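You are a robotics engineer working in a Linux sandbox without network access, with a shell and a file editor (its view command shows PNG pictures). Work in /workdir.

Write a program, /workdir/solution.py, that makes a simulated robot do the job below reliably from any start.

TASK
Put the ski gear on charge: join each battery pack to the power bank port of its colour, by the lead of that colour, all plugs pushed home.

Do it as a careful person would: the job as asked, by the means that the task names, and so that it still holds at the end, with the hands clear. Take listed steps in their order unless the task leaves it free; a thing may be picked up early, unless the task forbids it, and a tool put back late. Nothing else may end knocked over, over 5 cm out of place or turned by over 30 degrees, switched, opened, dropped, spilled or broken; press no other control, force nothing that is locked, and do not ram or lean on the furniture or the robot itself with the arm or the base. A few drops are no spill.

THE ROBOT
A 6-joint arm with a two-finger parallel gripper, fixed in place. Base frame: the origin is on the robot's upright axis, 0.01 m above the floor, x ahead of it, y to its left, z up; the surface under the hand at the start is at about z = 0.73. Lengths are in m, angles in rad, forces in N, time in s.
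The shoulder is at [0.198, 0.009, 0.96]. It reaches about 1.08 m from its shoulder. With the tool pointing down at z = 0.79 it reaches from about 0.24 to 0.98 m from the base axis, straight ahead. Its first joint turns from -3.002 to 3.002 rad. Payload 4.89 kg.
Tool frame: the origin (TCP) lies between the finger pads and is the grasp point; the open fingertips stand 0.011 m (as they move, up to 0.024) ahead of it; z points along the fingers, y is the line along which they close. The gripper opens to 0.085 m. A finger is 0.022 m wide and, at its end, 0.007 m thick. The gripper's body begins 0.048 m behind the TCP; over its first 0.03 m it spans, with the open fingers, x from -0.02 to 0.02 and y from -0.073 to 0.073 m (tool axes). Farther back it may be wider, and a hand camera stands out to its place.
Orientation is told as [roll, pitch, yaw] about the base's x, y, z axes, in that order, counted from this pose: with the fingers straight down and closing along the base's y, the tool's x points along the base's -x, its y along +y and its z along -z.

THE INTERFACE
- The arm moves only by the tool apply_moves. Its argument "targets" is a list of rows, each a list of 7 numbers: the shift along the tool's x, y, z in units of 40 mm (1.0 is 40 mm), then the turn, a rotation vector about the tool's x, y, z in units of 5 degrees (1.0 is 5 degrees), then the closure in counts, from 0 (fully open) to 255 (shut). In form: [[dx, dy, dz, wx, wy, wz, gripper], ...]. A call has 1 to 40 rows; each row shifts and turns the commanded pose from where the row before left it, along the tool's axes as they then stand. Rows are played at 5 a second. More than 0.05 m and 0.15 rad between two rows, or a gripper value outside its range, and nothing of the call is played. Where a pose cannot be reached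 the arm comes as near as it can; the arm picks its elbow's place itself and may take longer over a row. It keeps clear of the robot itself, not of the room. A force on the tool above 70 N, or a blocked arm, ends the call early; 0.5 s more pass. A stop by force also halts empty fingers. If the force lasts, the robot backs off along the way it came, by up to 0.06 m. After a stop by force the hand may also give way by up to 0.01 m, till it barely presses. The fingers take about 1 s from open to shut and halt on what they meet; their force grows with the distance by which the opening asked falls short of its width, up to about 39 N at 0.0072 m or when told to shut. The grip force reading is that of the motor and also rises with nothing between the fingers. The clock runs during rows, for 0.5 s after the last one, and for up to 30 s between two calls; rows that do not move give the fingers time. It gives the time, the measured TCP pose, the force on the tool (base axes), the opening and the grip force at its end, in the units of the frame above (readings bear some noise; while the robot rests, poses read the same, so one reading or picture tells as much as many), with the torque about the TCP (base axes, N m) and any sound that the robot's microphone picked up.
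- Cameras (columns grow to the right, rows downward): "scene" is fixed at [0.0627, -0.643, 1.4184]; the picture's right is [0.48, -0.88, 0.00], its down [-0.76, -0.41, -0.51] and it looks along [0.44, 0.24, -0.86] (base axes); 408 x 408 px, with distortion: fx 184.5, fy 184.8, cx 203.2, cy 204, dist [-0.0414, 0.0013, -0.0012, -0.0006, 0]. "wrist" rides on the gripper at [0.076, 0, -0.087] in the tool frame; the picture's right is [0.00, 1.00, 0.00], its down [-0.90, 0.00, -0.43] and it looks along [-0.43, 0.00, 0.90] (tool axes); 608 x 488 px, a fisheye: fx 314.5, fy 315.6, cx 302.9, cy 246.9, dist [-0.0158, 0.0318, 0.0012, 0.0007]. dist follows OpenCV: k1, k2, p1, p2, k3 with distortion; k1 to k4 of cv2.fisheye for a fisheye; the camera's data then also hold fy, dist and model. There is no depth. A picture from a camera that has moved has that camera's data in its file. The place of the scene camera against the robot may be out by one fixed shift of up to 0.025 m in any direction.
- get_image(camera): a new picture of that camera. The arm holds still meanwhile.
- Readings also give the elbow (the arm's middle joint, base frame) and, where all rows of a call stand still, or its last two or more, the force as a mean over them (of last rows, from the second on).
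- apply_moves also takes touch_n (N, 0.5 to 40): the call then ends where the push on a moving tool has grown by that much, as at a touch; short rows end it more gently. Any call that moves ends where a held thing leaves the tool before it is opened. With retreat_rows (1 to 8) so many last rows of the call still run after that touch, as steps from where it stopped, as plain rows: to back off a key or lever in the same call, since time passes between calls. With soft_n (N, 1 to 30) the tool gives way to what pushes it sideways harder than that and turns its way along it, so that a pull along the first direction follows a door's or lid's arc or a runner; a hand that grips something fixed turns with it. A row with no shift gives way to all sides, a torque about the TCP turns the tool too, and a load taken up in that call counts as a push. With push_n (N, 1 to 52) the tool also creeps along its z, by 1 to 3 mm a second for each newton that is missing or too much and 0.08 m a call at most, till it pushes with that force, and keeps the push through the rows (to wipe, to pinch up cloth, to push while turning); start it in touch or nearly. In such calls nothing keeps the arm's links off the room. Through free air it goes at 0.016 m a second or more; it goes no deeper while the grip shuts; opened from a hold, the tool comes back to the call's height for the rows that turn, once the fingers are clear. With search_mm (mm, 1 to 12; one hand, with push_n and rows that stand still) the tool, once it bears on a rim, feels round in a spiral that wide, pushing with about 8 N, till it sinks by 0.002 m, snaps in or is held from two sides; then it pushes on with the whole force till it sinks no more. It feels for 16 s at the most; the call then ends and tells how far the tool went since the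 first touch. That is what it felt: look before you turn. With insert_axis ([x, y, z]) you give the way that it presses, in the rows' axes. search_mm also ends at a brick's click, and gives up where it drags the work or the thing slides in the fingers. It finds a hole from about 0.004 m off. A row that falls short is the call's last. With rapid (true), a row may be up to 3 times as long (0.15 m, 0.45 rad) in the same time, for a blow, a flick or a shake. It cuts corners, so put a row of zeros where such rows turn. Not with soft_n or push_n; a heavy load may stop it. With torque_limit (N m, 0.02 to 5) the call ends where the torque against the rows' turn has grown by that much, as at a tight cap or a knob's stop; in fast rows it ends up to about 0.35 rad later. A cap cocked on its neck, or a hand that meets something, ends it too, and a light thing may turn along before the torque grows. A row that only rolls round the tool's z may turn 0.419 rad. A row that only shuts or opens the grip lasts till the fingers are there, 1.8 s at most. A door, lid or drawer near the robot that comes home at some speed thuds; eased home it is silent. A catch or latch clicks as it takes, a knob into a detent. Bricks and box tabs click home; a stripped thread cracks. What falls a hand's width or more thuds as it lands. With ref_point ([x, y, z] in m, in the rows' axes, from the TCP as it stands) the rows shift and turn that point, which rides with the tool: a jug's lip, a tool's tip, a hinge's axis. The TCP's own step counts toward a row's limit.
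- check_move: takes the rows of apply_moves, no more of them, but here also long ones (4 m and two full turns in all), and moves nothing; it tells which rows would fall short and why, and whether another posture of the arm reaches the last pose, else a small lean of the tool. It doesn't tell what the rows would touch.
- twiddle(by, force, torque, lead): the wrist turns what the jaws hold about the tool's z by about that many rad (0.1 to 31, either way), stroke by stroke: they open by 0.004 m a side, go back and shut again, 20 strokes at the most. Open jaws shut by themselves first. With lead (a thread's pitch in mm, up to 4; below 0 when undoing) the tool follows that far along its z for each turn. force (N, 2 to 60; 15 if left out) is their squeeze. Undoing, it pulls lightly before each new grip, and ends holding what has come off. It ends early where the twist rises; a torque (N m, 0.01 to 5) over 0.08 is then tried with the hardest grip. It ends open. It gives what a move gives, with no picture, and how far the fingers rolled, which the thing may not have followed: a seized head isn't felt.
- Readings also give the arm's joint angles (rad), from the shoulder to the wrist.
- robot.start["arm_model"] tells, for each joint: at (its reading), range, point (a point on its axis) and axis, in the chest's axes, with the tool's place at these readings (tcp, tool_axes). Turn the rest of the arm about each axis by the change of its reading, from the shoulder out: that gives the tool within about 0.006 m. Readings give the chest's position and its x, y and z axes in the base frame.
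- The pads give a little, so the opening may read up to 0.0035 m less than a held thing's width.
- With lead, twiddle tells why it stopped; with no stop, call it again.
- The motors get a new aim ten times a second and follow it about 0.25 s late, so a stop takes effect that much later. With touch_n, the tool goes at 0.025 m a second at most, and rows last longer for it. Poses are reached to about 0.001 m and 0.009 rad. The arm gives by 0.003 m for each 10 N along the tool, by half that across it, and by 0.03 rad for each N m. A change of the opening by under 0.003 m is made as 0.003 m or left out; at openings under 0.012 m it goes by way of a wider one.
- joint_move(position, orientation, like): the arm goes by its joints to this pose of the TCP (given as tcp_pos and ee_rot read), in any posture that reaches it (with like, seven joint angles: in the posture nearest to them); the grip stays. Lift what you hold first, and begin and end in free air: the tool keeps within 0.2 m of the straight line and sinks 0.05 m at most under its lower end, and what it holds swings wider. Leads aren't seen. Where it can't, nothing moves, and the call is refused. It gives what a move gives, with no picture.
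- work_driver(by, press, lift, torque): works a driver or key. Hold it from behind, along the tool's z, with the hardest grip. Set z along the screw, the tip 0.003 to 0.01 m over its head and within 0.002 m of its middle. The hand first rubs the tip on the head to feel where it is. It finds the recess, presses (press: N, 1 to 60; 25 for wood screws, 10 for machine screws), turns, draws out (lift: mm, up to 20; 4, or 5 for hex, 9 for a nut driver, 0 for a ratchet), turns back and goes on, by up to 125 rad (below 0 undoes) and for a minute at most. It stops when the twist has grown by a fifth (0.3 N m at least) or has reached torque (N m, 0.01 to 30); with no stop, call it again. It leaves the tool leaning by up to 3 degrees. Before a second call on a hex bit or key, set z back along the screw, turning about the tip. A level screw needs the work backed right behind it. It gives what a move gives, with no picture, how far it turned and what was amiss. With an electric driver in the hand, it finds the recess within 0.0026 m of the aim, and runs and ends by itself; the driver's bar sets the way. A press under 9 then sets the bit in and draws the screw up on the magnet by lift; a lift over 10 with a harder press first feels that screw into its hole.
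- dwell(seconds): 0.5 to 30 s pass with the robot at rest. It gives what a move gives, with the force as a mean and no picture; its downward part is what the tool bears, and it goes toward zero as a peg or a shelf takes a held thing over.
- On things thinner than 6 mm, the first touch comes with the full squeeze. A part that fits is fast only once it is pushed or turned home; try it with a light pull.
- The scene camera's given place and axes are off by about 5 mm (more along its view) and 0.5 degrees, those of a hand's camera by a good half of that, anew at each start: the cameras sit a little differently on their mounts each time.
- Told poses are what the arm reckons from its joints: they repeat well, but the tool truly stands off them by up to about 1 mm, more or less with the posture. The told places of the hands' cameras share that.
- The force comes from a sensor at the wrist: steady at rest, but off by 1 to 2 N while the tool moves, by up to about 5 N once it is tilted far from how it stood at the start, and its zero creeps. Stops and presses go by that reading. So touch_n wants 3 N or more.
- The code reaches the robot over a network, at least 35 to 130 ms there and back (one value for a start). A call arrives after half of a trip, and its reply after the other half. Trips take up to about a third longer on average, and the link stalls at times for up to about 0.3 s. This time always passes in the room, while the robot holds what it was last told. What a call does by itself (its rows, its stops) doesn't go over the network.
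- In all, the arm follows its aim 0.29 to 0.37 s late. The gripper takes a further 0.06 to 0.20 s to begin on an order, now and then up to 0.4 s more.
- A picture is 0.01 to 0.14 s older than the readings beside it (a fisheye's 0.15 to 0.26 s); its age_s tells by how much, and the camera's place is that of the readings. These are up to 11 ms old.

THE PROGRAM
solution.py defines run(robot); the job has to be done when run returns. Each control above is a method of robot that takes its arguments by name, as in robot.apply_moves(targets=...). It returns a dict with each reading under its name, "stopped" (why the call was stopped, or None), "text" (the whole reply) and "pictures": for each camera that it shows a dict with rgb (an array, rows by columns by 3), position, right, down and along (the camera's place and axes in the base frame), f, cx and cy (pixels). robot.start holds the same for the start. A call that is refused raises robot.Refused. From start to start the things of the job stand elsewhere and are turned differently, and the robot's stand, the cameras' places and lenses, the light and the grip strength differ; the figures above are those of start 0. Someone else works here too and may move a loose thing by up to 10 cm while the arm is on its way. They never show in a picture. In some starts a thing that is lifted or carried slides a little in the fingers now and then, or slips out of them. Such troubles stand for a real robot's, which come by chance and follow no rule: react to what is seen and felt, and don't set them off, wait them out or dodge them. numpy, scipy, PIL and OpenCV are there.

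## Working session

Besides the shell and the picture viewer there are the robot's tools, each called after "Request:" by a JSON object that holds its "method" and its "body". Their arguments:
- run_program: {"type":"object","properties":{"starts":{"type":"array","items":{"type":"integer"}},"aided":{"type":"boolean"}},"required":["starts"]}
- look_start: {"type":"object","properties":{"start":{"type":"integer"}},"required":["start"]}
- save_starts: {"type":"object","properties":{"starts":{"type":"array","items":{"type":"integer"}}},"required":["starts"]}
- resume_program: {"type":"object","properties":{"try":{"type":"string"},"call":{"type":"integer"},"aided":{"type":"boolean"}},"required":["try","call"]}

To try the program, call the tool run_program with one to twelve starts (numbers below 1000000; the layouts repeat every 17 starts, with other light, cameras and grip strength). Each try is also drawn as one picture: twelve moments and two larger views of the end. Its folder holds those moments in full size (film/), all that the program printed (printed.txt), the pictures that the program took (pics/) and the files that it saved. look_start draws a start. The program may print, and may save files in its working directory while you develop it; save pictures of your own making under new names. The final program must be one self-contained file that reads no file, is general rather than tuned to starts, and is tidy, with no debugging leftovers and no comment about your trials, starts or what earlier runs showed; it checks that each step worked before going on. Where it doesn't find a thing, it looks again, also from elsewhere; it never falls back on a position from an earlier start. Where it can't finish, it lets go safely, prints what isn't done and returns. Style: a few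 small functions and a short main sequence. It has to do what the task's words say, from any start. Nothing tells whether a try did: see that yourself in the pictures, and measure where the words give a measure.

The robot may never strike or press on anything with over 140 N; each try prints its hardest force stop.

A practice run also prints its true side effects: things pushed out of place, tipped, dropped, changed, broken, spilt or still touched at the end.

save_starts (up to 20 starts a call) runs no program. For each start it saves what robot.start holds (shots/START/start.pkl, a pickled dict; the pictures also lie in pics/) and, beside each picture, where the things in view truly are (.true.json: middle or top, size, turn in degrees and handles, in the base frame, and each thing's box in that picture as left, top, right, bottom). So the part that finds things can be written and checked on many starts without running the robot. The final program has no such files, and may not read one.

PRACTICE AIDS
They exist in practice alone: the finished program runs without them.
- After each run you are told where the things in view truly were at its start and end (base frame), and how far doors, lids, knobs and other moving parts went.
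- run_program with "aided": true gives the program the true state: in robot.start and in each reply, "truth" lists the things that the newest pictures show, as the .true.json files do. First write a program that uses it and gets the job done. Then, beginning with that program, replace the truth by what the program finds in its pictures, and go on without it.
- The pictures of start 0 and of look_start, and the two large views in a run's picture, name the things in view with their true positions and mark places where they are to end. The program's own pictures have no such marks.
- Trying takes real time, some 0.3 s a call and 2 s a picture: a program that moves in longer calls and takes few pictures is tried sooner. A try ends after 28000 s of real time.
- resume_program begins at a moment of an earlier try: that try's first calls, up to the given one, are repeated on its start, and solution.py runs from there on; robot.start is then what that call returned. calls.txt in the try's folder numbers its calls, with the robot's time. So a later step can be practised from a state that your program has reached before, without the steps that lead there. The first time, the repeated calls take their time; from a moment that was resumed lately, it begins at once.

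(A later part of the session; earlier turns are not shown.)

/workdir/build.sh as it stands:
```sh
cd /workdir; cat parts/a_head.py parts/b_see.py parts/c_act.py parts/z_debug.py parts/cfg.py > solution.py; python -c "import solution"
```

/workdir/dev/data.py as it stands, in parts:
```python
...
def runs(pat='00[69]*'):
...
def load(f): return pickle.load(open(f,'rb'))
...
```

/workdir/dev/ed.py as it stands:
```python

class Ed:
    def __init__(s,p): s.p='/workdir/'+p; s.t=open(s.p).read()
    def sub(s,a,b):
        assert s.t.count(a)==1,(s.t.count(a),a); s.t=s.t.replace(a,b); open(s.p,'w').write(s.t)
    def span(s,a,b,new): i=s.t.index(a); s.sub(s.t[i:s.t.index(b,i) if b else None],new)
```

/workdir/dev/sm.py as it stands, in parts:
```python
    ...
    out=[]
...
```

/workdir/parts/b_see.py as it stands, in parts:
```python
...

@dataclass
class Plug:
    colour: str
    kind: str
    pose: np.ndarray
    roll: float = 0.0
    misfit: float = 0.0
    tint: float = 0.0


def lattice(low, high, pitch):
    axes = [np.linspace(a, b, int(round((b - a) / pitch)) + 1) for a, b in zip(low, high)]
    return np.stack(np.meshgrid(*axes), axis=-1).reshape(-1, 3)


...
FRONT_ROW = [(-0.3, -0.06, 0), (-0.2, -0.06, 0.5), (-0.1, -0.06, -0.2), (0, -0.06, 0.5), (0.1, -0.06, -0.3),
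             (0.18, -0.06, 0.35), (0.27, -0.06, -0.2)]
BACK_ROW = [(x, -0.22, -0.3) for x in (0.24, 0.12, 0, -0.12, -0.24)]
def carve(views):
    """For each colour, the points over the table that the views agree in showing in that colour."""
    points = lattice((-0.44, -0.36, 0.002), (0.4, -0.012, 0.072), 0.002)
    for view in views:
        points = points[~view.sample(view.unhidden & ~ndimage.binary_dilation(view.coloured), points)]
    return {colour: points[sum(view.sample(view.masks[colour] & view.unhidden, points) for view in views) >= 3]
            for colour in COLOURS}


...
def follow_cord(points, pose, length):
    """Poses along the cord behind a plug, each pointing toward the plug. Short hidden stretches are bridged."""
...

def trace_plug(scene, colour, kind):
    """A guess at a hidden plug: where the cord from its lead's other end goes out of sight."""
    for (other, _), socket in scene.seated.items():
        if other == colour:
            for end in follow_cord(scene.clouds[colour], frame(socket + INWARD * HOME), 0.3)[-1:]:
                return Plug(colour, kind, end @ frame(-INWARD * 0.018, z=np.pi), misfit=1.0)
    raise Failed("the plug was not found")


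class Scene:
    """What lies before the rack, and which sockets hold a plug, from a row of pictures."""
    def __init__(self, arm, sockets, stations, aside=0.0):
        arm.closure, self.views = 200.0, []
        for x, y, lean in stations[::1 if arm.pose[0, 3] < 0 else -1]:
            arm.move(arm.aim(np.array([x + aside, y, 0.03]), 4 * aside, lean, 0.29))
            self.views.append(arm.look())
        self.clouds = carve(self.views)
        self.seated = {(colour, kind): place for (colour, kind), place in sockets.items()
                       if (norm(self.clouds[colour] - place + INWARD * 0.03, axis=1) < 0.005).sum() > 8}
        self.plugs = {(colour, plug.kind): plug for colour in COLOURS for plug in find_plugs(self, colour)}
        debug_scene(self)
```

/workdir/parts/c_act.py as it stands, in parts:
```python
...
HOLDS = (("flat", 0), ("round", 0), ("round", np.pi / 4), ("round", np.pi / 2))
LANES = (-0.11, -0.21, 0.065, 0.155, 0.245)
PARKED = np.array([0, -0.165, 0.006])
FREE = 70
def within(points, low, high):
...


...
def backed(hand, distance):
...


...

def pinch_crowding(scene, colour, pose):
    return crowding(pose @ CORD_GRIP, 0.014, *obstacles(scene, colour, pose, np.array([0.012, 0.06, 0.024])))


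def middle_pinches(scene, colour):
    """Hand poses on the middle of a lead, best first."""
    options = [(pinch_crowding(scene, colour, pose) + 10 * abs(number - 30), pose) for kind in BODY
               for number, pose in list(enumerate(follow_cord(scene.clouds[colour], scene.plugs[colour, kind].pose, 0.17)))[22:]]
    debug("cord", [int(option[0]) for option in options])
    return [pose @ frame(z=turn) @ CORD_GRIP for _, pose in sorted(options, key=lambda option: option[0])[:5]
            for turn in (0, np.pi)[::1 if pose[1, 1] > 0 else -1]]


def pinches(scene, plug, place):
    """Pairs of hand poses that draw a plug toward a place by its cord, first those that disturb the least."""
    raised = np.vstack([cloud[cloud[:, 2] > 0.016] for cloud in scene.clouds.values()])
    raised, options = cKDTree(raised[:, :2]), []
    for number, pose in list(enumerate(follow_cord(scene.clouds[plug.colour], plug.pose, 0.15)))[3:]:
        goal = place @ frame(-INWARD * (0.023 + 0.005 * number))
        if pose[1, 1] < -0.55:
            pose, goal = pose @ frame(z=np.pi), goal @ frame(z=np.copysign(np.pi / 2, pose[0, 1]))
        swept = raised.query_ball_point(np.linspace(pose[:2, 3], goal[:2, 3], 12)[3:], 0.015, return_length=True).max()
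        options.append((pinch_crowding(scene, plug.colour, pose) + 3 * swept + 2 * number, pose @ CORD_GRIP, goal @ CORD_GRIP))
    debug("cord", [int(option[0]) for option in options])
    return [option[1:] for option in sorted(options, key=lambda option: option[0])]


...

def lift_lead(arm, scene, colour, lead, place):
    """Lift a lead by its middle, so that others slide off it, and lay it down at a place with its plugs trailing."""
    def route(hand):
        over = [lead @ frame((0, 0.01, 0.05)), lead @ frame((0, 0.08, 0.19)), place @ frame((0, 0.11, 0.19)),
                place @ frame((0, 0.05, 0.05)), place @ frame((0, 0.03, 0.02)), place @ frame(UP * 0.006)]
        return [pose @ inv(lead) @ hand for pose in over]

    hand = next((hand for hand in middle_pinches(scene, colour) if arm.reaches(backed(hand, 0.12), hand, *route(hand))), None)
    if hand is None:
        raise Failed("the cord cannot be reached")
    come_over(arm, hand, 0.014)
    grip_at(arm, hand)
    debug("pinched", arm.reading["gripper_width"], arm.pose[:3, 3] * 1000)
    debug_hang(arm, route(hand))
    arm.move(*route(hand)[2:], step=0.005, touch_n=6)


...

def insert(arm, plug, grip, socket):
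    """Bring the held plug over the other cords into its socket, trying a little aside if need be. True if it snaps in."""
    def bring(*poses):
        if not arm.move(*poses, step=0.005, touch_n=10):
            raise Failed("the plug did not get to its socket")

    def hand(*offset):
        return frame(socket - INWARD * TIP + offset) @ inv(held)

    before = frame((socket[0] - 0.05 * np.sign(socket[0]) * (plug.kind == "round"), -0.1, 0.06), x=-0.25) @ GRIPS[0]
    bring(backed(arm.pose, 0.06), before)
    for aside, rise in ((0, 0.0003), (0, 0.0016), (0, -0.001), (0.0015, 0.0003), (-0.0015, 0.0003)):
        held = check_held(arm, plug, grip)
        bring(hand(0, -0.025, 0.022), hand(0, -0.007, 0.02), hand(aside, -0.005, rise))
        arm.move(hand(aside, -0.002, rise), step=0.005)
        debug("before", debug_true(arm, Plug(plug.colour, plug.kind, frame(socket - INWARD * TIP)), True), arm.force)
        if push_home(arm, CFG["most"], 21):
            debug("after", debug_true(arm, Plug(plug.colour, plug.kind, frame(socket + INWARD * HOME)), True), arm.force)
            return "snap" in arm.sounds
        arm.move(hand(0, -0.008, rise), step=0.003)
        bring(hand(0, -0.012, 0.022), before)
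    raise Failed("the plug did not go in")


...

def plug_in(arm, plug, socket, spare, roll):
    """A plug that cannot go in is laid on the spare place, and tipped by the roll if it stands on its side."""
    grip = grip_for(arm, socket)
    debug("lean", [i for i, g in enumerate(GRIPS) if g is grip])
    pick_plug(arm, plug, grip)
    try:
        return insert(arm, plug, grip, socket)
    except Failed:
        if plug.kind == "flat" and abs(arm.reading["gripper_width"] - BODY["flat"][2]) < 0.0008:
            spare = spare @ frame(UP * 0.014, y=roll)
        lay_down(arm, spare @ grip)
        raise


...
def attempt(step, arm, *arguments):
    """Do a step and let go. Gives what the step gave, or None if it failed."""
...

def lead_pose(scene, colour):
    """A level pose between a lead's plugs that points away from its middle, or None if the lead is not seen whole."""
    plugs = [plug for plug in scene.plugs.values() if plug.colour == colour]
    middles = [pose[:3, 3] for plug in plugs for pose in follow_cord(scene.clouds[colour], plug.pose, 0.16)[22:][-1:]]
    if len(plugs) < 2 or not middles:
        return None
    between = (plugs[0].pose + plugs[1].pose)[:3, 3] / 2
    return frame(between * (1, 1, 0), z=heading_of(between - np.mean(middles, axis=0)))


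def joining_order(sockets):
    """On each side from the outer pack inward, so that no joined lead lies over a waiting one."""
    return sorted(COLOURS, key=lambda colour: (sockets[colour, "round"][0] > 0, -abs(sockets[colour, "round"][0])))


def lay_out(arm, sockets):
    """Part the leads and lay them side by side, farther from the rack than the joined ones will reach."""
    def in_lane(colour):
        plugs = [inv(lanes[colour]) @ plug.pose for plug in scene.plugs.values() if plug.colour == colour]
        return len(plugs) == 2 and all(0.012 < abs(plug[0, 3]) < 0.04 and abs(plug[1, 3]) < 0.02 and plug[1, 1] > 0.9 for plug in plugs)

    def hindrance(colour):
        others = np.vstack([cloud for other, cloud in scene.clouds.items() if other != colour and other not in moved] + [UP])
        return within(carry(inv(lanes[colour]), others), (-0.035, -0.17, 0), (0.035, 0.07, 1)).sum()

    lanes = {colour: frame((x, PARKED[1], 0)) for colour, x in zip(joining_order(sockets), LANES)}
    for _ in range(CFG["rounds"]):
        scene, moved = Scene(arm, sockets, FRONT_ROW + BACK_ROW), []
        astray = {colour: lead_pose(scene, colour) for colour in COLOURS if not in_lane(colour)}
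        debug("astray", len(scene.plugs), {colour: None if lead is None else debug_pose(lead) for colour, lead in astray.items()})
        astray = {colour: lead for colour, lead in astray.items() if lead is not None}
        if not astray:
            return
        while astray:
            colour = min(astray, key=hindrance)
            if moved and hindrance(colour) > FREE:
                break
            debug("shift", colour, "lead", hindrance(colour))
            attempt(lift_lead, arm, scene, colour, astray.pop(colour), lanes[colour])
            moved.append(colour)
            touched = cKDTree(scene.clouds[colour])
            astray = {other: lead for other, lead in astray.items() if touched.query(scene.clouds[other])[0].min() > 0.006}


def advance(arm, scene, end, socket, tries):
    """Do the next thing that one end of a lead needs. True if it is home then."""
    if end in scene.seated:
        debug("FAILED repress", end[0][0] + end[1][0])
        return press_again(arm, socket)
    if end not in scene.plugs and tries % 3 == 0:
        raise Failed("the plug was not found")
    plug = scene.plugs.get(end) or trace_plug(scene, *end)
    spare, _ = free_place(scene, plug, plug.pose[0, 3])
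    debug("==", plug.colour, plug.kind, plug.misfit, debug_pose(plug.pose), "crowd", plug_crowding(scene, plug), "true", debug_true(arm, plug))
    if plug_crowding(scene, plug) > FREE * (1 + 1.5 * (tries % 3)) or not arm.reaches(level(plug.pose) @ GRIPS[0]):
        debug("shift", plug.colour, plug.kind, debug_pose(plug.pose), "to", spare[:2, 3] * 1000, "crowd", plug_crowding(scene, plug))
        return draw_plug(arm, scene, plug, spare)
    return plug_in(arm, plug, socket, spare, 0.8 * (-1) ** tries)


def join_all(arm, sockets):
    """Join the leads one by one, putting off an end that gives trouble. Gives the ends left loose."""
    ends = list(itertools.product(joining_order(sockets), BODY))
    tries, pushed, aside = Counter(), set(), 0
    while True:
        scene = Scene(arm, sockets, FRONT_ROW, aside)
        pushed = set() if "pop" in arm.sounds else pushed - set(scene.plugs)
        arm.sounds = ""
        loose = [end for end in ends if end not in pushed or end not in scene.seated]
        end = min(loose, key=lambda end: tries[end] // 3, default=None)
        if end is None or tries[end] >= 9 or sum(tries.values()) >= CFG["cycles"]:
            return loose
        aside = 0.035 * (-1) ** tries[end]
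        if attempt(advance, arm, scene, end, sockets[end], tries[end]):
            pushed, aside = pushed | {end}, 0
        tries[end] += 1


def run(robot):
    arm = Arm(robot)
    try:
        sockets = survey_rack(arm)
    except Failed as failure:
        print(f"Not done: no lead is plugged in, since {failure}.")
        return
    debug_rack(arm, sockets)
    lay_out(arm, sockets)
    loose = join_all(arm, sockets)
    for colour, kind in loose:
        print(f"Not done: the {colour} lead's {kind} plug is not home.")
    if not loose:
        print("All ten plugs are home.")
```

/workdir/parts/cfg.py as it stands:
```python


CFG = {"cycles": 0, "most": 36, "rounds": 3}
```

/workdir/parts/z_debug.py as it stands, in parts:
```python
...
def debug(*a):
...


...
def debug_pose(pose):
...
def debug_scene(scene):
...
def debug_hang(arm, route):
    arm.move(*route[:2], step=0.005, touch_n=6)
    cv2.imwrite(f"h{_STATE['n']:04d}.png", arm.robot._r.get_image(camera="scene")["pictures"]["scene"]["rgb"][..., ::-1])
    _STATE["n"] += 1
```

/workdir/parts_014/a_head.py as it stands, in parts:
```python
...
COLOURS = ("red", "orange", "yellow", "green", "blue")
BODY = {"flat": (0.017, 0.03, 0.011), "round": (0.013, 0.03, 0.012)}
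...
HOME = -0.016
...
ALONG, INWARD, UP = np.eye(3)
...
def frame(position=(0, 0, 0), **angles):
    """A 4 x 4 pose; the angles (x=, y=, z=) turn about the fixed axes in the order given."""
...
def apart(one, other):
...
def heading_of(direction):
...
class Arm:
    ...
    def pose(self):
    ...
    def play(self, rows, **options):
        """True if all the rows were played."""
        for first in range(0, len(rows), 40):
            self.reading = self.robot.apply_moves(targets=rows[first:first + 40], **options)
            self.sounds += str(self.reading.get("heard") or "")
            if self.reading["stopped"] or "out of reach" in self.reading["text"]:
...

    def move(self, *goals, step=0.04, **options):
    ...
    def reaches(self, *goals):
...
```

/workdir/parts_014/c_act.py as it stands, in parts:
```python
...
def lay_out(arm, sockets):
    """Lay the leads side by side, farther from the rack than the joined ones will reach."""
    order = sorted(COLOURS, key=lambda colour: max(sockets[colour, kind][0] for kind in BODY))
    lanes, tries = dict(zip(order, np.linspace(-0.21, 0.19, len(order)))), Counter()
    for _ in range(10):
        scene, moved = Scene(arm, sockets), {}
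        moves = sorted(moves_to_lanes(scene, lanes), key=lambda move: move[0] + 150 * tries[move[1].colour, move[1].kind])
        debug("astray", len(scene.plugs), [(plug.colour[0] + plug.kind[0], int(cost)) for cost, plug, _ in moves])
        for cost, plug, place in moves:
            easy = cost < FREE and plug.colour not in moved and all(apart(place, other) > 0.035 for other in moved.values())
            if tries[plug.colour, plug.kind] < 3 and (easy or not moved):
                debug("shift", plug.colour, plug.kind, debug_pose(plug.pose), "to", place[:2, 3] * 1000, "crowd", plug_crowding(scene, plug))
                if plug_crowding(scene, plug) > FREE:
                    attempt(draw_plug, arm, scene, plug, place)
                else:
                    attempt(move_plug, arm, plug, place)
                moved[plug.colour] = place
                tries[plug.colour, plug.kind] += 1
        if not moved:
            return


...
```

View /workdir/dev/a.png

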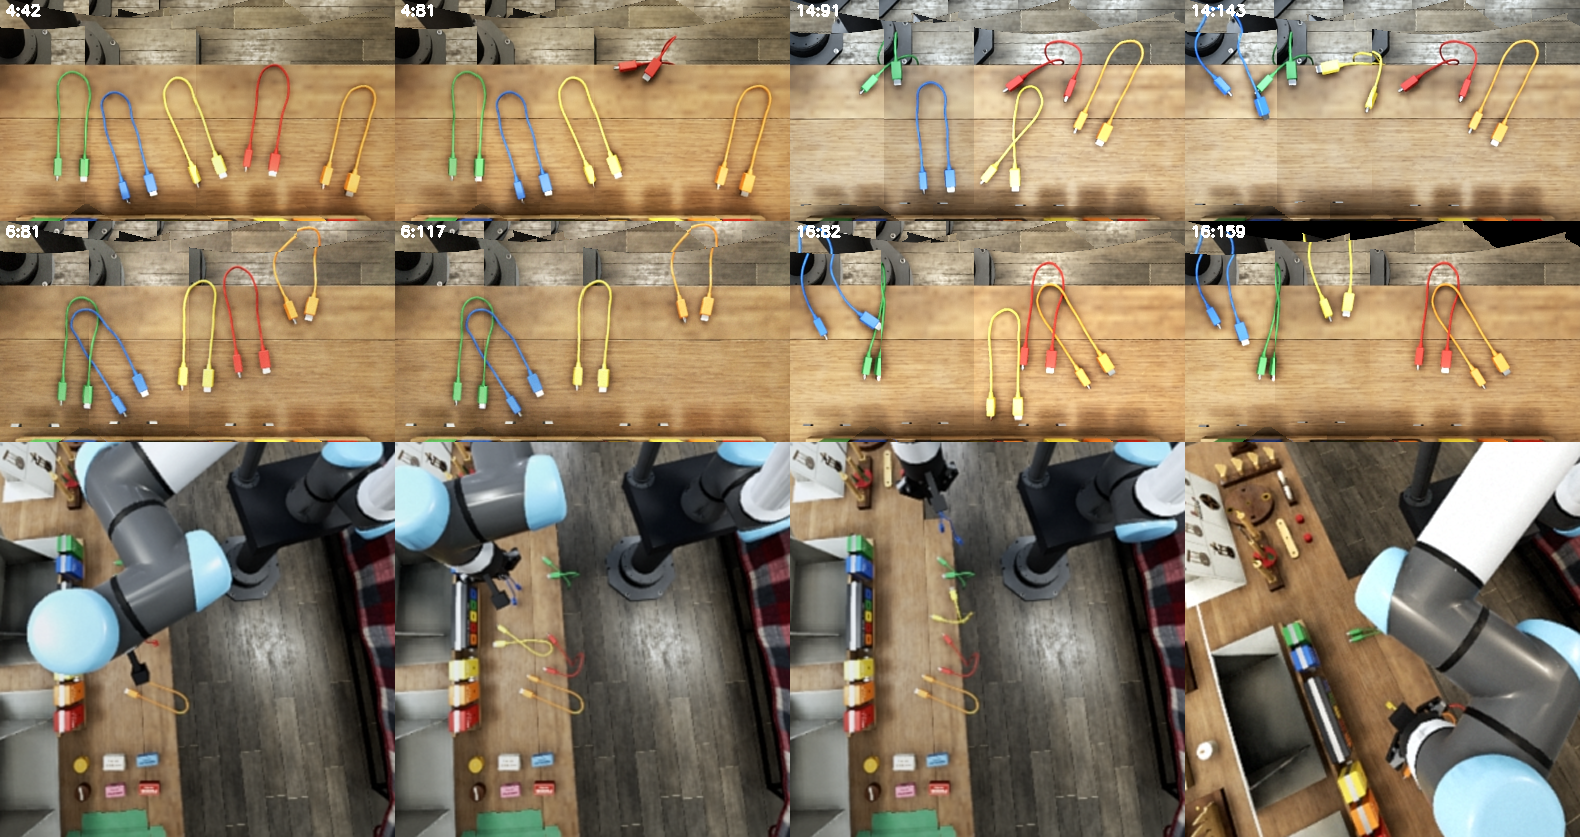

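```bash
cd /workdir/dev && python - <<'E'
from ed import Ed
e=Ed('parts/c_act.py')
e.span("        over = [lead @ frame((0, 0.01","    hand = next((hand for hand in middle",'''        up = [lead @ frame((0, ahead, height)) for ahead, height in ((0.005, 0.05), (0.04, 0.13), (0.08, 0.18))]
        down = [place @ frame((0, ahead, height)) for ahead, height in ((0.235, 0.215), (0.15, 0.16), (0.085, 0.09), (0.045, 0.025), (0, 0.005))]
        return [pose @ inv(lead) @ hand for pose in up + [lead @ frame((0, 0.13, 0.215))] + down]

''')
e.sub("arm.move(*route(hand)[2:]","arm.move(*route(hand)[5:]")
e.span("def lead_pose","def joining_order",'''def lead_pose(scene, colour):
    """A level pose between a lead's plugs that points away from its middle, or None if the lead is not seen whole."""
    plugs = [plug for plug in scene.plugs.values() if plug.colour == colour]
    middles = [pose[:3, 3] for plug in plugs for pose in plug.cord[22:31][-1:]]
    if len(plugs) < 2 or not middles:
        return None
    between = (plugs[0].pose + plugs[1].pose)[:3, 3] / 2
    return frame(between * (1, 1, 0), z=heading_of(between - np.mean(middles, axis=0)))


def lies_under(scene, colour):
    """Whether another lead crosses over this one."""
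    own, others = [np.reshape([pose[:3, 3] for plug in scene.plugs.values() if (plug.colour == colour) == same for pose in plug.cord], (-1, 3))
                   for same in (True, False)]
    return within(others - own[:, None], (-0.003, -0.003, 0.001), (0.003, 0.003, 1)).any()


''')
e.sub("colour = min(astray, key=hindrance)","colour = min(astray, key=lambda colour: (lies_under(scene, colour), hindrance(colour)))")
e.sub('debug("shift", colour, "lead", hindrance(colour))','debug("shift", colour, "under" if lies_under(scene, colour) else "lead", hindrance(colour))')
e.sub("list(enumerate(follow_cord(scene.clouds[colour], scene.plugs[colour, kind].pose, 0.17)))[22:]","list(enumerate(scene.plugs[colour, kind].cord))[22:]")
e.sub("list(enumerate(follow_cord(scene.clouds[plug.colour], plug.pose, 0.15)))[3:]","list(enumerate(plug.cord))[3:28]")
e.span("    for colour, kind in loose:",None,'''    if loose:
        print("Not done: these plugs are not home:", ", ".join(" ".join(end) for end in loose[:CFG["cycles"]]))
    else:
        print("All ten plugs are home.")
''')
e=Ed('parts/b_see.py')
e.sub("    tint: float = 0.0\n","    tint: float = 0.0\n    cord: list = None\n")
e.sub("        debug_scene(self)","""        for plug in self.plugs.values():
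            plug.cord = follow_cord(self.clouds[plug.colour], plug.pose, 0.17)
        debug_scene(self)""")
e.sub("""            for end in follow_cord(scene.clouds[colour], frame(socket + INWARD * HOME), 0.3)[-1:]:
                return Plug(colour, kind, end @ frame(-INWARD * 0.018, z=np.pi), misfit=1.0)
""","""            cord = [pose @ frame(z=np.pi) for pose in follow_cord(scene.clouds[colour], frame(socket + INWARD * HOME), 0.3)]
            if cord:
                return Plug(colour, kind, cord[-1] @ frame(INWARD * 0.023), misfit=1.0, cord=cord[::-1])
""")
Ed('parts/z_debug.py').sub("route[:2]","route[:5]")
E
cd ..; sed -i 's/"rounds": 3/"rounds": 5/' parts/cfg.py; sh build.sh
```

```text
(no output)
```

Request:
{"method": "run_program", "body": {"starts": [14,6,4,16], "aided": true}}

```text
start 14: the program ran to its end; ended at 404 s after 206 calls; force stops 0; side effects: none; picture: runs/016_start14/film.png
truly, at the start (base frame, m): red charging lead middle [0.313, -0.586, 0.747]; red flat plug middle [0.372, -0.669, 0.75], turned -158.0 degrees; red round plug middle [0.329, -0.686, 0.751], turned -157.0 degrees; orange charging lead middle [0.522, -0.611, 0.747]; orange flat plug middle [0.48, -0.704, 0.75], turned 143.0 degrees; orange round plug middle [0.443, -0.676, 0.751], turned 143.0 degrees; yellow charging lead middle [0.292, -0.643, 0.748]; yellow flat plug middle [0.295, -0.745, 0.75], turned 169.0 degrees; yellow round plug middle [0.25, -0.736, 0.751], turned 169.0 degrees; blue charging lead middle [0.193, -0.629, 0.747]; blue flat plug middle [0.203, -0.73, 0.75], turned 173.0 degrees; blue round plug middle [0.158, -0.725, 0.751], turned 173.0 degrees; green charging lead middle [0.118, -0.557, 0.747]; green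 flat plug middle [0.116, -0.658, 0.75], turned 166.0 degrees; green round plug middle [0.071, -0.647, 0.751], turned 166.0 degrees
truly, at the end (base frame, m): red charging lead middle [0.313, -0.586, 0.747]; red flat plug middle [0.372, -0.669, 0.75], turned -158.0 degrees; red round plug middle [0.329, -0.686, 0.751], turned -157.0 degrees; orange charging lead middle [0.491, -0.582, 0.746]; orange flat plug middle [0.48, -0.686, 0.75], turned 163.0 degrees; orange round plug middle [0.444, -0.668, 0.751], turned 165.0 degrees; yellow charging lead middle [0.292, -0.643, 0.748]; yellow flat plug middle [0.295, -0.745, 0.75], turned 169.0 degrees; yellow round plug middle [0.25, -0.736, 0.751], turned 169.0 degrees; blue charging lead middle [0.057, -0.494, 0.745]; blue flat plug middle [0.064, -0.601, 0.75], turned 170.0 degrees; blue round plug middle [0.015, -0.582, 0.751], turned 173.0 degrees; green charging lead middle [0.143, -0.511, 0.746]; green flat plug middle [0.148, -0.616, 0.75], turned 169.0 degrees; green round plug middle [0.102, -0.6, 0.751], turned 174.0 degrees; carousel post middle [-0.195, -0.757, 0.824], turned 169.0 degrees
Not done: these plugs are not home:

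start 6: the program ran to its end; ended at 471 s after 220 calls; force stops 0; side effects: none; picture: runs/016_start6/film.png
truly, at the start (base frame, m): red charging lead middle [0.43, -0.494, 0.733]; red flat plug middle [0.456, -0.592, 0.737], turned -179.0 degrees; red round plug middle [0.41, -0.594, 0.737], turned -179.0 degrees; orange charging lead middle [0.509, -0.563, 0.734]; orange flat plug middle [0.534, -0.662, 0.737], turned -179.0 degrees; orange round plug middle [0.488, -0.663, 0.737], turned -179.0 degrees; yellow charging lead middle [0.352, -0.51, 0.734]; yellow flat plug middle [0.356, -0.611, 0.737], turned 169.0 degrees; yellow round plug middle [0.311, -0.603, 0.737], turned 169.0 degrees; blue charging lead middle [0.177, -0.531, 0.734]; blue flat plug middle [0.237, -0.605, 0.737], turned -162.0 degrees; blue round plug middle [0.197, -0.637, 0.737], turned -155.0 degrees; green charging lead middle [0.146, -0.511, 0.734]; green flat plug middle [0.146, -0.613, 0.737], turned 170.0 degrees; green round plug middle [0.102, -0.602, 0.737], turned 168.0 degrees; carousel post middle [-0.127, -0.689, 0.811], turned 173.0 degrees
truly, at the end (base frame, m): red charging lead middle [0.457, -0.456, 0.731]; red flat plug middle [0.47, -0.564, 0.737], turned 175.0 degrees; red round plug middle [0.42, -0.544, 0.737], turned 177.0 degrees; orange charging lead middle [0.556, -0.472, 0.732]; orange flat plug middle [0.558, -0.566, 0.737], turned 162.0 degrees; orange round plug middle [0.516, -0.571, 0.737], turned 170.0 degrees; yellow charging lead middle [0.287, -0.434, 0.731]; yellow flat plug middle [0.304, -0.529, 0.737], turned 168.0 degrees; yellow round plug middle [0.245, -0.534, 0.737], turned 171.0 degrees; blue charging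 lead middle [0.129, -0.416, 0.738]; blue flat plug middle [0.145, -0.511, 0.739], turned 168.0 degrees; blue round plug middle [0.11, -0.516, 0.737], turned -179.0 degrees; green charging lead middle [0.18, -0.526, 0.734]; green flat plug middle [0.178, -0.629, 0.737], turned 160.0 degrees; green round plug middle [0.104, -0.604, 0.737], turned 152.0 degrees; shortbread middle [0.717, -0.677, 0.741], turned -100.0 degrees
Not done: these plugs are not home:

start 4: the program ran to its end; ended at 538 s after 242 calls; force stops 0; side effects: gear lead green usb on the floor; gear lead green dc on the floor; picture: runs/016_start4/film.png
truly, at the start (base frame, m): red charging lead middle [0.433, -0.541, 0.744]; red flat plug middle [0.415, -0.641, 0.747], turned 157.0 degrees; red round plug middle [0.373, -0.623, 0.747], turned 157.0 degrees; orange charging lead middle [0.565, -0.609, 0.744]; orange flat plug middle [0.536, -0.707, 0.747], turned 151.0 degrees; orange round plug middle [0.496, -0.684, 0.747], turned 151.0 degrees; yellow charging lead middle [0.287, -0.527, 0.744]; yellow flat plug middle [0.322, -0.622, 0.747], turned -173.0 degrees; yellow round plug middle [0.277, -0.628, 0.747], turned -173.0 degrees; blue charging lead middle [0.173, -0.525, 0.744]; blue flat plug middle [0.199, -0.623, 0.747], turned -178.0 degrees; blue round plug middle [0.153, -0.625, 0.747], turned -178.0 degrees; green charging lead middle [0.1, -0.47, 0.744]; green flat plug middle [0.095, -0.571, 0.747], turned 164.0 degrees; green round plug middle [0.051, -0.558, 0.747], turned 164.0 degrees; forest scene leaflet middle [0.107, -0.849, 0.874], turned -14.0 degrees
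truly, at the end (base frame, m): red charging lead middle [0.428, -0.461, 0.742]; red flat plug middle [0.432, -0.568, 0.747], turned 167.0 degrees; red round plug middle [0.381, -0.546, 0.747], turned 171.0 degrees; orange charging lead middle [0.514, -0.497, 0.743]; orange flat plug middle [0.487, -0.6, 0.747], turned 165.0 degrees; orange round plug middle [0.476, -0.58, 0.747], turned 155.0 degrees; yellow charging lead middle [0.278, -0.411, 0.739]; yellow flat plug middle [0.254, -0.516, 0.747], turned 160.0 degrees; yellow round plug middle [0.19, -0.464, 0.748], turned 133.0 degrees; blue charging lead middle [0.182, -0.509, 0.744]; blue flat plug middle [0.204, -0.603, 0.747], turned 173.0 degrees; blue round plug middle [0.153, -0.612, 0.747], turned 180.0 degrees; green round plug middle [0.232, -0.24, 0.007], turned 143.0 degrees; shortbread middle [0.659, -0.711, 0.751], turned -107.0 degrees; nougat middle [0.682, -0.619, 0.751], turned -101.0 degrees; beeswax candle middle [0.636, -0.803, 0.752], turned 166.0 degrees
Not done: these plugs are not home:

start 16: the program ran to its end; ended at 340 s after 194 calls; force stops 0; side effects: none; picture: runs/016_start16/film.png
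truly, at the start (base frame, m): red charging lead middle [0.539, -0.37, 0.734]; red flat plug middle [0.555, -0.47, 0.737], turned 178.0 degrees; red round plug middle [0.509, -0.468, 0.737], turned 177.0 degrees; orange charging lead middle [0.572, -0.403, 0.735]; orange flat plug middle [0.648, -0.47, 0.737], turned -144.0 degrees; orange round plug middle [0.611, -0.498, 0.737], turned -144.0 degrees; yellow charging lead middle [0.474, -0.457, 0.734]; yellow flat plug middle [0.504, -0.554, 0.737], turned -176.0 degrees; yellow round plug middle [0.459, -0.558, 0.737], turned -176.0 degrees; blue charging lead middle [0.333, -0.471, 0.734]; blue flat plug middle [0.383, -0.56, 0.737], turned -164.0 degrees; blue round plug middle [0.338, -0.573, 0.737], turned -164.0 degrees; green charging lead middle [0.297, -0.412, 0.735]; green flat plug middle [0.29, -0.512, 0.737], turned 164.0 degrees; green round plug middle [0.246, -0.501, 0.737], turned 162.0 degrees; carousel post middle [0.008, -0.677, 0.811], turned -176.0 degrees
truly, at the end (base frame, m): red charging lead middle [0.539, -0.37, 0.734]; red flat plug middle [0.555, -0.47, 0.737], turned 178.0 degrees; red round plug middle [0.509, -0.468, 0.737], turned 177.0 degrees; orange charging lead middle [0.572, -0.403, 0.735]; orange flat plug middle [0.648, -0.47, 0.737], turned -144.0 degrees; orange round plug middle [0.611, -0.498, 0.737], turned -144.0 degrees; yellow charging lead middle [0.474, -0.457, 0.734]; yellow flat plug middle [0.504, -0.554, 0.737], turned -176.0 degrees; yellow round plug middle [0.459, -0.558, 0.737], turned -176.0 degrees; blue charging lead middle [0.333, -0.471, 0.734]; blue flat plug middle [0.383, -0.56, 0.737], turned -164.0 degrees; blue round plug middle [0.338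, -0.573, 0.737], turned -164.0 degrees; green charging lead middle [0.277, -0.351, 0.732]; green flat plug middle [0.322, -0.448, 0.737], turned -172.0 degrees; green round plug middle [0.251, -0.45, 0.737], turned -173.0 degrees; shortbread middle [0.834, -0.503, 0.741], turned -89.0 degrees
Not done: these plugs are not home:
```

```bash
cd /workdir/dev; python sm.py '016*'; python top.py 4 0.58 '016*t4:1,2,3,-1' '016*t14:1,2,3,-1' '016*t6:1,2,3,-1' '016*t16:1,2,3,-1'
```

```text
4: |42 >rl|81 >ol|117 >yl(127)|156 >gl(549)|195 >ol(1254) >bu <thud, thud> R!|242 cpu28.03
6: |42 >ol|81 >rl|117 >yl(407)|156 >bu(456)|193 >bl(98)|220 cpu27.82
14: |42 >gl|78 >bl R!|118 >ol(775)|154 >ol(703) <the fingers shut on nothin>|185 >ol(619) <the fingers shut on nothin>|206 cpu27.47
16: |42 >gl(252)|80 >gl(235) <the fingers shut on nothin>|111 >gl(236) <the fingers shut on nothin>|142 >gl(240) <the fingers shut on nothin>|173 >gl(230) <the fingers shut on nothin>|194 cpu27.85
```

View /workdir/dev/a.png

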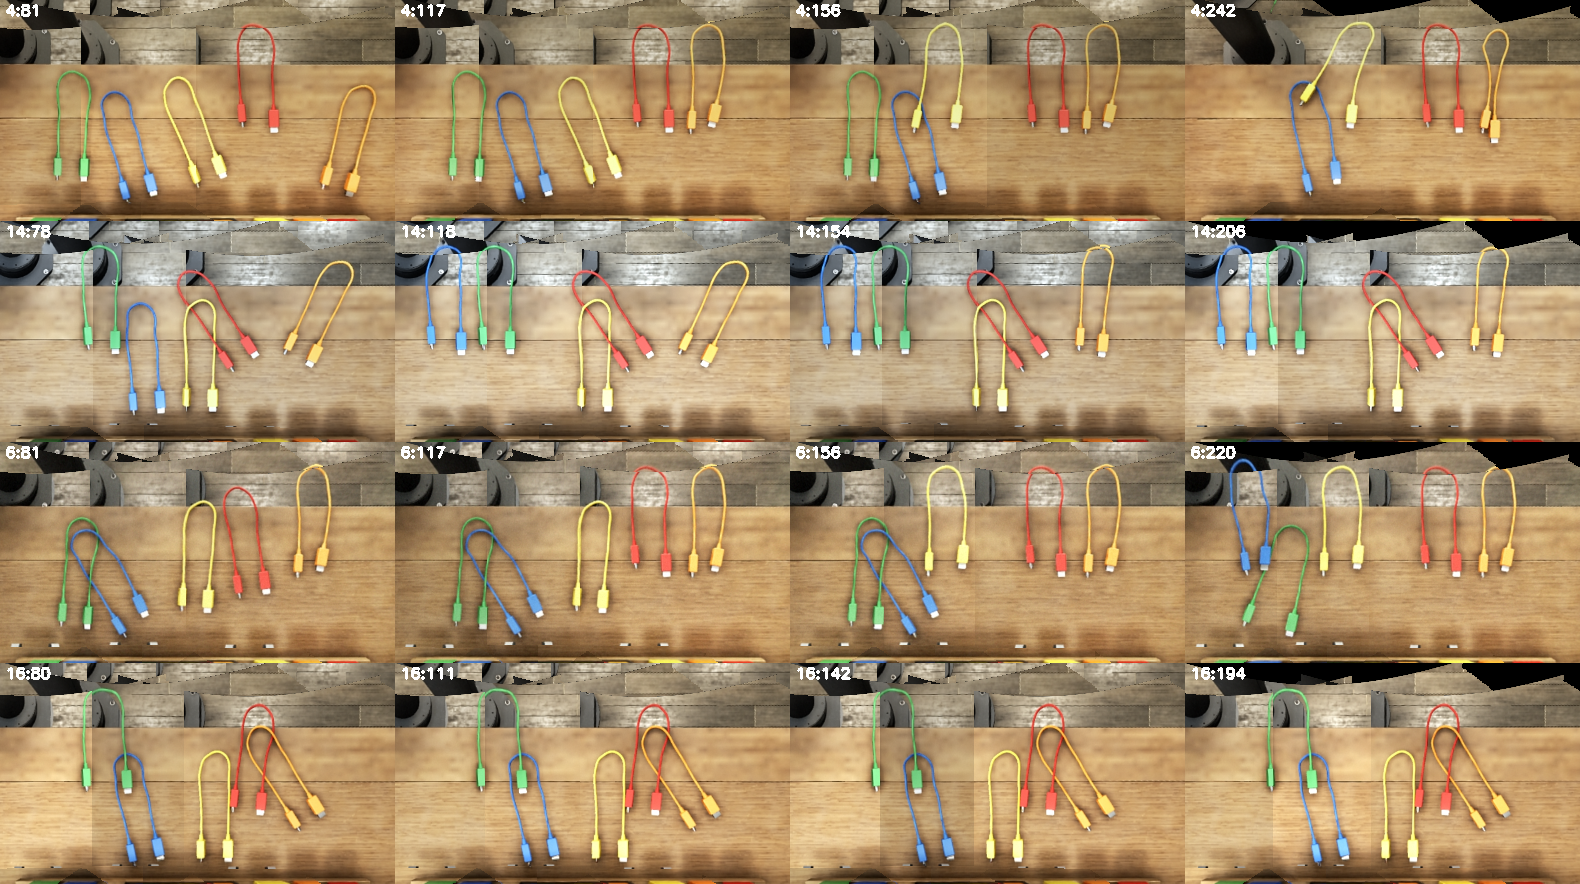

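```bash
cd /workdir/runs; awk -F'[][]' '$2>=207 && $2<=219' 016_start4/log.txt | sed 's/apply_moves//; s/  */ /g' | cut -c1-230; grep -h -B3 "touch.*out of reach" 016_start14/log.txt | sed 's/apply_moves//; s/  */ /g' | cut -c1-250 | head -8; cd ../dev; python - <<'E'
from data import *
import pickle,glob
s=pickle.load(open(sorted(glob.glob('../shots/*/start.pkl'))[0],'rb'))
print([j['range'] for j in s['arm_model']['joints']] if 'joints' in s['arm_model'] else s['arm_model'])
seen={}
for d,rack,*_ in runs('01[34]*'): seen[int(d.split('start')[1])%17]=rack
for k,r in sorted(seen.items()): print(k,(np.linalg.inv(r)@[0,0,0,1])[:2].round(2),(np.linalg.inv(r)@[.198,0,0,1])[:2].round(2),end='; ')
E
python top.py 3 0.58 '016*t4:195' '016*t6:193' '016*t14:118'
```

```text
[207] | 3 t 455.9 [0.5082, -0.4433, 0.7677] F [-0.2, -1.1, -0.1] w 0.0128 0.1
[208] | 25 {'touch_n': 6} t 461.7 [0.5097, -0.4366, 0.8774] F [-0.9, -0.8, -0.3] w 0.0128 0
[208] shift blue under 0
[208] cord [153, 283, 451, 587, 637, 707, 596, 414, 286, 202, 191, 688, 539, 348, 188, 119, 97, 101, 104, 135, 198, 285]
[209] |check would fall short: row 11, 12, 13 (row 11: the arm would meet the robot's body; short by 0.028 m and 0.0 rad; another posture of the arm reac
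[210] |check would fall short: row 32, 33, 34 (row 32: the arm would meet the robot's body; short by 0.006 m and 0.0 rad; no clear posture reaches the la
[211] |check would fall short: row 14, 15 (row 14: the arm would meet the robot's body; short by 0.079 m and 0.0 rad; another posture of the arm reaches 
[212] |check would fall short: row 30, 31, 32 (row 30: the arm would meet the robot's body; short by 0.022 m and 0.0 rad; no clear posture reaches the la
[214] | 14 t 465.8 [0.1783, -0.446, 0.8244] F [0.0, -1.0, 0.7] w 0.0128 0.1
[215] | 15 {'touch_n': 5} t 469.5 [0.1733, -0.4493, 0.7683] F [0.5, -0.2, 4.7] w 0.0128 0.1
[215] down [ 0.11 -0.57 -4.98] False [-0.53 0.08 4.7 ]
[216] | 6 t 471.5 [0.1744, -0.4508, 0.767] F [4.2, 0.5, 14.5] w 0.0132 1.5
[216] bottom [ 0.19 1.29 -3.68] [-3.72 -2.46 13.8 ]
[217] | 4 t 473.1 [0.1743, -0.4503, 0.7675] F [1.1, -0.1, 9.5] w 0.0132 0
[218] | 4 t 474.6 [0.1737, -0.4495, 0.7679] F [-0.1, -0.1, 6.9] w 0.0128 0.1
[219] | 4 t 476.2 [0.1736, -0.449, 0.7683] F [-1.9, -0.9, 3.6] w 0.0128 0.1
[91] | 40 {'touch_n': 6} t 184.7 [0.0579, -0.5158, 0.8577] F [-0.1, -0.7, 0.9] w 0.0028 33.1
[92] | 29 {'touch_n': 6} t 191.3 [0.0752, -0.4333, 0.7721] F [-0.9, -1.7, 0.1] w 0.0028 32.8
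[93] | 3 t 193 [0.0753, -0.4332, 0.7722] F [-1.1, -1.5, 0.3] w 0.0127 0.2
[94] | 26 {'touch_n': 6} t 196.3 [0.0721, -0.431, 0.8259] F [-0.2, -1.0, 0.0] w 0.0127 0.1 out of reach, approached as far as the arm can: row 13 (row 13: the arm would meet the rob
{'at': [-1.50796, -0.24051, 0.0, 1.94901, 1.7078, 1.57097, -1.50727], 'range': [[-2.96706, 2.96706], [-1.65806, 1.95477], [0.0, 0.0], [0.03491, 2.86234], [-1.15192, 4.76475], [-2.96706, 2.96706], [-3.05433, 3.05433]], 'point': [[0.06, 0.0, 0.0], [0.1977, 0.0087, 0.0], [0.1977, 0.0087, 0.0], [0.0606, 0.1015, 0.4128], [0.085, -0.286, 0.359], [0.2118, -0.2781, 0.359], [0.218, -0.3778, 0.2589]], 'axis': [[0.0, 0.0, 1.0], [0.998, 0.0628, 0.0], [0.0, 0.0, 0.0], [0.998, 0.0628, 0.0], [-0.998, -0.0628, 0.0], [-0.0628, 0.998, 0.0006], [-0.0002, 0.0006, -1.0]], 'slides': [False, False, False, False, False, False, False], 'tcp': [0.218, -0.3777, 0.1169], 'tool_axes': [[-1.0, 0.0007, 0.0002], [0.0007, 1.0, 0.0006], [-0.0002, 0.0006, -1.0]]}
0 [ 0.52 -0.6 ] [ 0.32 -0.55]; 1 [ 0.52 -0.64] [ 0.32 -0.65]; 2 [ 0.45 -0.76] [ 0.25 -0.78]; 3 [ 0.37 -0.76] [ 0.17 -0.72]; 4 [ 0.42 -0.61] [ 0.22 -0.66]; 5 [ 0.4  -0.58] [ 0.21 -0.63]; 6 [ 0.4  -0.66] [ 0.21 -0.69]; 10 [ 0.44 -0.66] [ 0.24 -0.62]; 11 [ 0.41 -0.77] [ 0.21 -0.81]; 12 [ 0.48 -0.77] [ 0.28 -0.78]; 13 [ 0.5  -0.67] [ 0.3  -0.68]; 14 [ 0.4  -0.74] [ 0.2  -0.78]; 15 [ 0.46 -0.59] [ 0.26 -0.58]; 16 [ 0.4  -0.64] [ 0.21 -0.62]; 
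```

View /workdir/dev/a.png

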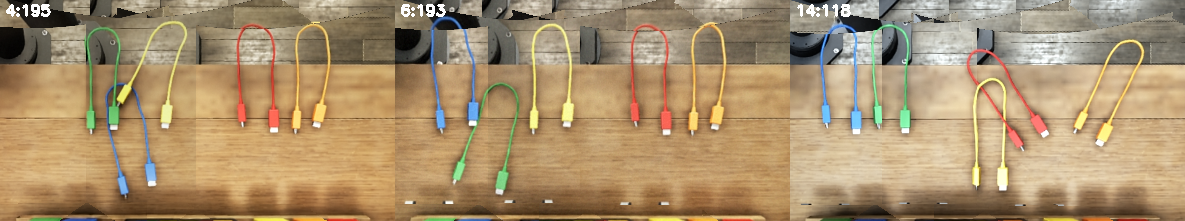

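```bash
cd /workdir/dev && grep -h astray ../runs/016_start14/log.txt | sed -n 4p | cut -c1-300; python - <<'E'
from ed import Ed
e=Ed('parts/c_act.py')
e.span("def lead_pose","def joining_order","")
e.sub("def pinch_crowding(",'''def lane_move(scene, lead, lane):
    """The free place for a lead that is nearest to its lane, and how bad it is to move the lead there now."""
    points = np.vstack(list(scene.clouds.values()))
    foreign = points[(cKDTree(lead.points).query(points)[0] > 0.014) & (points[:, 1] < -0.05), 0]
    cost, x = min(((abs(foreign - x) < 0.04).sum() + 1000 * abs(x - lane), x) for x in np.arange(-0.28, 0.21, 0.005))
    for other in scene.leads:
        if other is not lead and within(other.points - lead.points[:, None], (-0.003, -0.003, 0.001), (0.003, 0.003, 1)).any():
            cost += np.interp(other.pose[1, 3], (-0.15, -0.1), (400, 60))
    return frame((x, PARKED[1], 0)), cost


def pinch_crowding(''')
e.sub("def middle_pinches(scene, colour):","def middle_pinches(scene, lead):")
e.span("    options = [(pinch_crowding(scene, colour, pose) + 10",'    debug("cord"','''    options = [(pinch_crowding(scene, lead.colour, pose) + 10 * abs(number - 30), pose)
               for plug in lead.plugs for number, pose in list(enumerate(plug.cord))[22:]]
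''')
e.span("def lift_lead","    if hand is None",'''def lift_lead(arm, scene, lead, place):
    """Lift a lead by its middle, so that others slide off it. Set its plugs down near the rack and trail them to the place."""
    def route(hand):
        up = [lead.pose @ frame((0, *step)) for step in ((0.005, 0.05), (0.04, 0.13), (0.08, 0.18), (0.13, 0.215))]
        down = [place @ frame((0, *step)) for step in ((0.235, 0.215), (0.15, 0.16), (0.085, 0.09), (0.045, 0.025), (0, 0.005))]
        return [pose @ inv(lead.pose) @ hand for pose in up + down]

    hand = next((hand for hand in middle_pinches(scene, lead) if arm.reaches(backed(hand, 0.12), hand, *route(hand)[:-1])), None)
''')
e.sub("""    debug_hang(arm, route(hand))
    arm.move(*route(hand)[5:]""","    arm.move(*route(hand)")
e.span("    def in_lane","def advance",'''    order = sorted(COLOURS, key=lambda colour: max(sockets[colour, kind][0] for kind in BODY))
    lanes, tries = dict(zip(order, np.linspace(-0.21, 0.19, len(order)))), Counter()
    for _ in range(CFG["rounds"]):
        scene, moves = Scene(arm, sockets, FRONT_ROW + BACK_ROW), []
        for lead in scene.leads:
            place, cost = lane_move(scene, lead, lanes[lead.colour])
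            tidy = lead.pose[1, 1] > 0.97 and apart(*[plug.pose for plug in lead.plugs]) > 0.028
            if tries[lead.colour] < 3 and not (tidy and apart(lead.pose, place) < 0.025):
                moves.append((cost + 50 * tries[lead.colour], lead, place))
        debug("astray", len(scene.plugs), [(lead.colour, int(cost), debug_pose(lead.pose), int(1000 * place[0, 3])) for cost, lead, place in moves])
        if not moves:
            return
        cost, lead, place = min(moves, key=lambda move: move[0])
        debug("shift", lead.colour, "lead", int(cost))
        attempt(lift_lead, arm, scene, lead, place)
        tries[lead.colour] += 1


''')
e.sub("LANES = (-0.11, -0.21, 0.065, 0.155, 0.245)\n","")
e.span("def joining_order","def lay_out","")
e.span('''    """Join the leads one by one''',"    tries, pushed, aside = Counter",'''    """Work from the outer packs inward, putting off an end that gives trouble. Gives the ends left loose."""
    packs = {colour: sockets[colour, "round"][0] for colour in COLOURS}
    ends = sorted(sockets, key=lambda end: (packs[end[0]] > 0, -abs(packs[end[0]]), -sockets[end][0]))
''')
e.sub("def insert(arm, plug, grip, socket):","def insert(arm, plug, grip, socket, detour):")
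e.sub("bring(backed(arm.pose, 0.06), before)","bring(backed(arm.pose, 0.06), frame(ALONG * detour) @ before, before)")
e.sub("def plug_in(arm, plug, socket, spare, roll):","def plug_in(arm, plug, socket, spare, roll, detour):")
e.sub("insert(arm, plug, grip, socket)\n","insert(arm, plug, grip, socket, detour)\n")
e.sub("    return plug_in(arm, plug, socket, spare, 0.8 * (-1) ** tries)",'''    other = scene.plugs.get((plug.colour, "round"), plug)
    detour = max(other.pose[0, 3] + 0.08 - socket[0], 0) * (other is not plug and other.pose[0, 3] < socket[0] + 0.03)
    return plug_in(arm, plug, socket, spare, 0.8 * (-1) ** tries, detour)''')
e=Ed('parts/b_see.py')
e.sub("def lattice(",'''@dataclass
class Lead:
    """A loose lead. Its pose is on the table between its plugs and points away from its middle."""
    colour: str
    plugs: list
    pose: np.ndarray
    points: np.ndarray


def lattice(''')
e.sub("def trace_plug(",'''def find_leads(scene):
    """The leads that are seen whole."""
    for colour in COLOURS:
        plugs = [plug for plug in scene.plugs.values() if plug.colour == colour]
        middles = [pose[:3, 3] for plug in plugs for pose in plug.cord[22:31][-1:]]
        if len(plugs) == 2 and middles:
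            between = (plugs[0].pose + plugs[1].pose)[:3, 3] * (0.5, 0.5, 0)
            poses = [pose for plug in plugs for pose in (plug.pose @ frame(INWARD * 0.01), plug.pose @ frame(-INWARD * 0.008), *plug.cord)]
            yield Lead(colour, plugs, frame(between, z=heading_of(between - np.mean(middles, axis=0))), np.array(poses)[:, :3, 3])


def trace_plug(''')
e.sub("        debug_scene(self)","        self.leads = list(find_leads(self))\n        debug_scene(self)")
e.sub("    points = lattice((-0.44, -0.36, 0.002), (0.4, -0.012, 0.072), 0.002)\n",'''    points = np.vstack([lattice((-0.44, -0.37, 0.002), (0.4, -0.012, 0.072), 0.002),
                        lattice((-0.44, -0.37, -0.03), (0.4, -0.27, 0), 0.002)])
''')
e.sub("the points over the table that","the points over the table and off its edge that")
E
cd ..; cat > parts/cfg.py <<'E'


CFG = {"cycles": 18, "most": 36, "rounds": 12}
E
sh build.sh
```

```text
[154] astray 10 {'red': '[ -78.4 -144.6 0. ][ 0. 0. 34.]', 'orange': '[-187.9 -165.8 0. ][ 0. 0. -7.]', 'yellow': '[-13.7 -67.9 0. ][ 0. 0. -1.]'}
```

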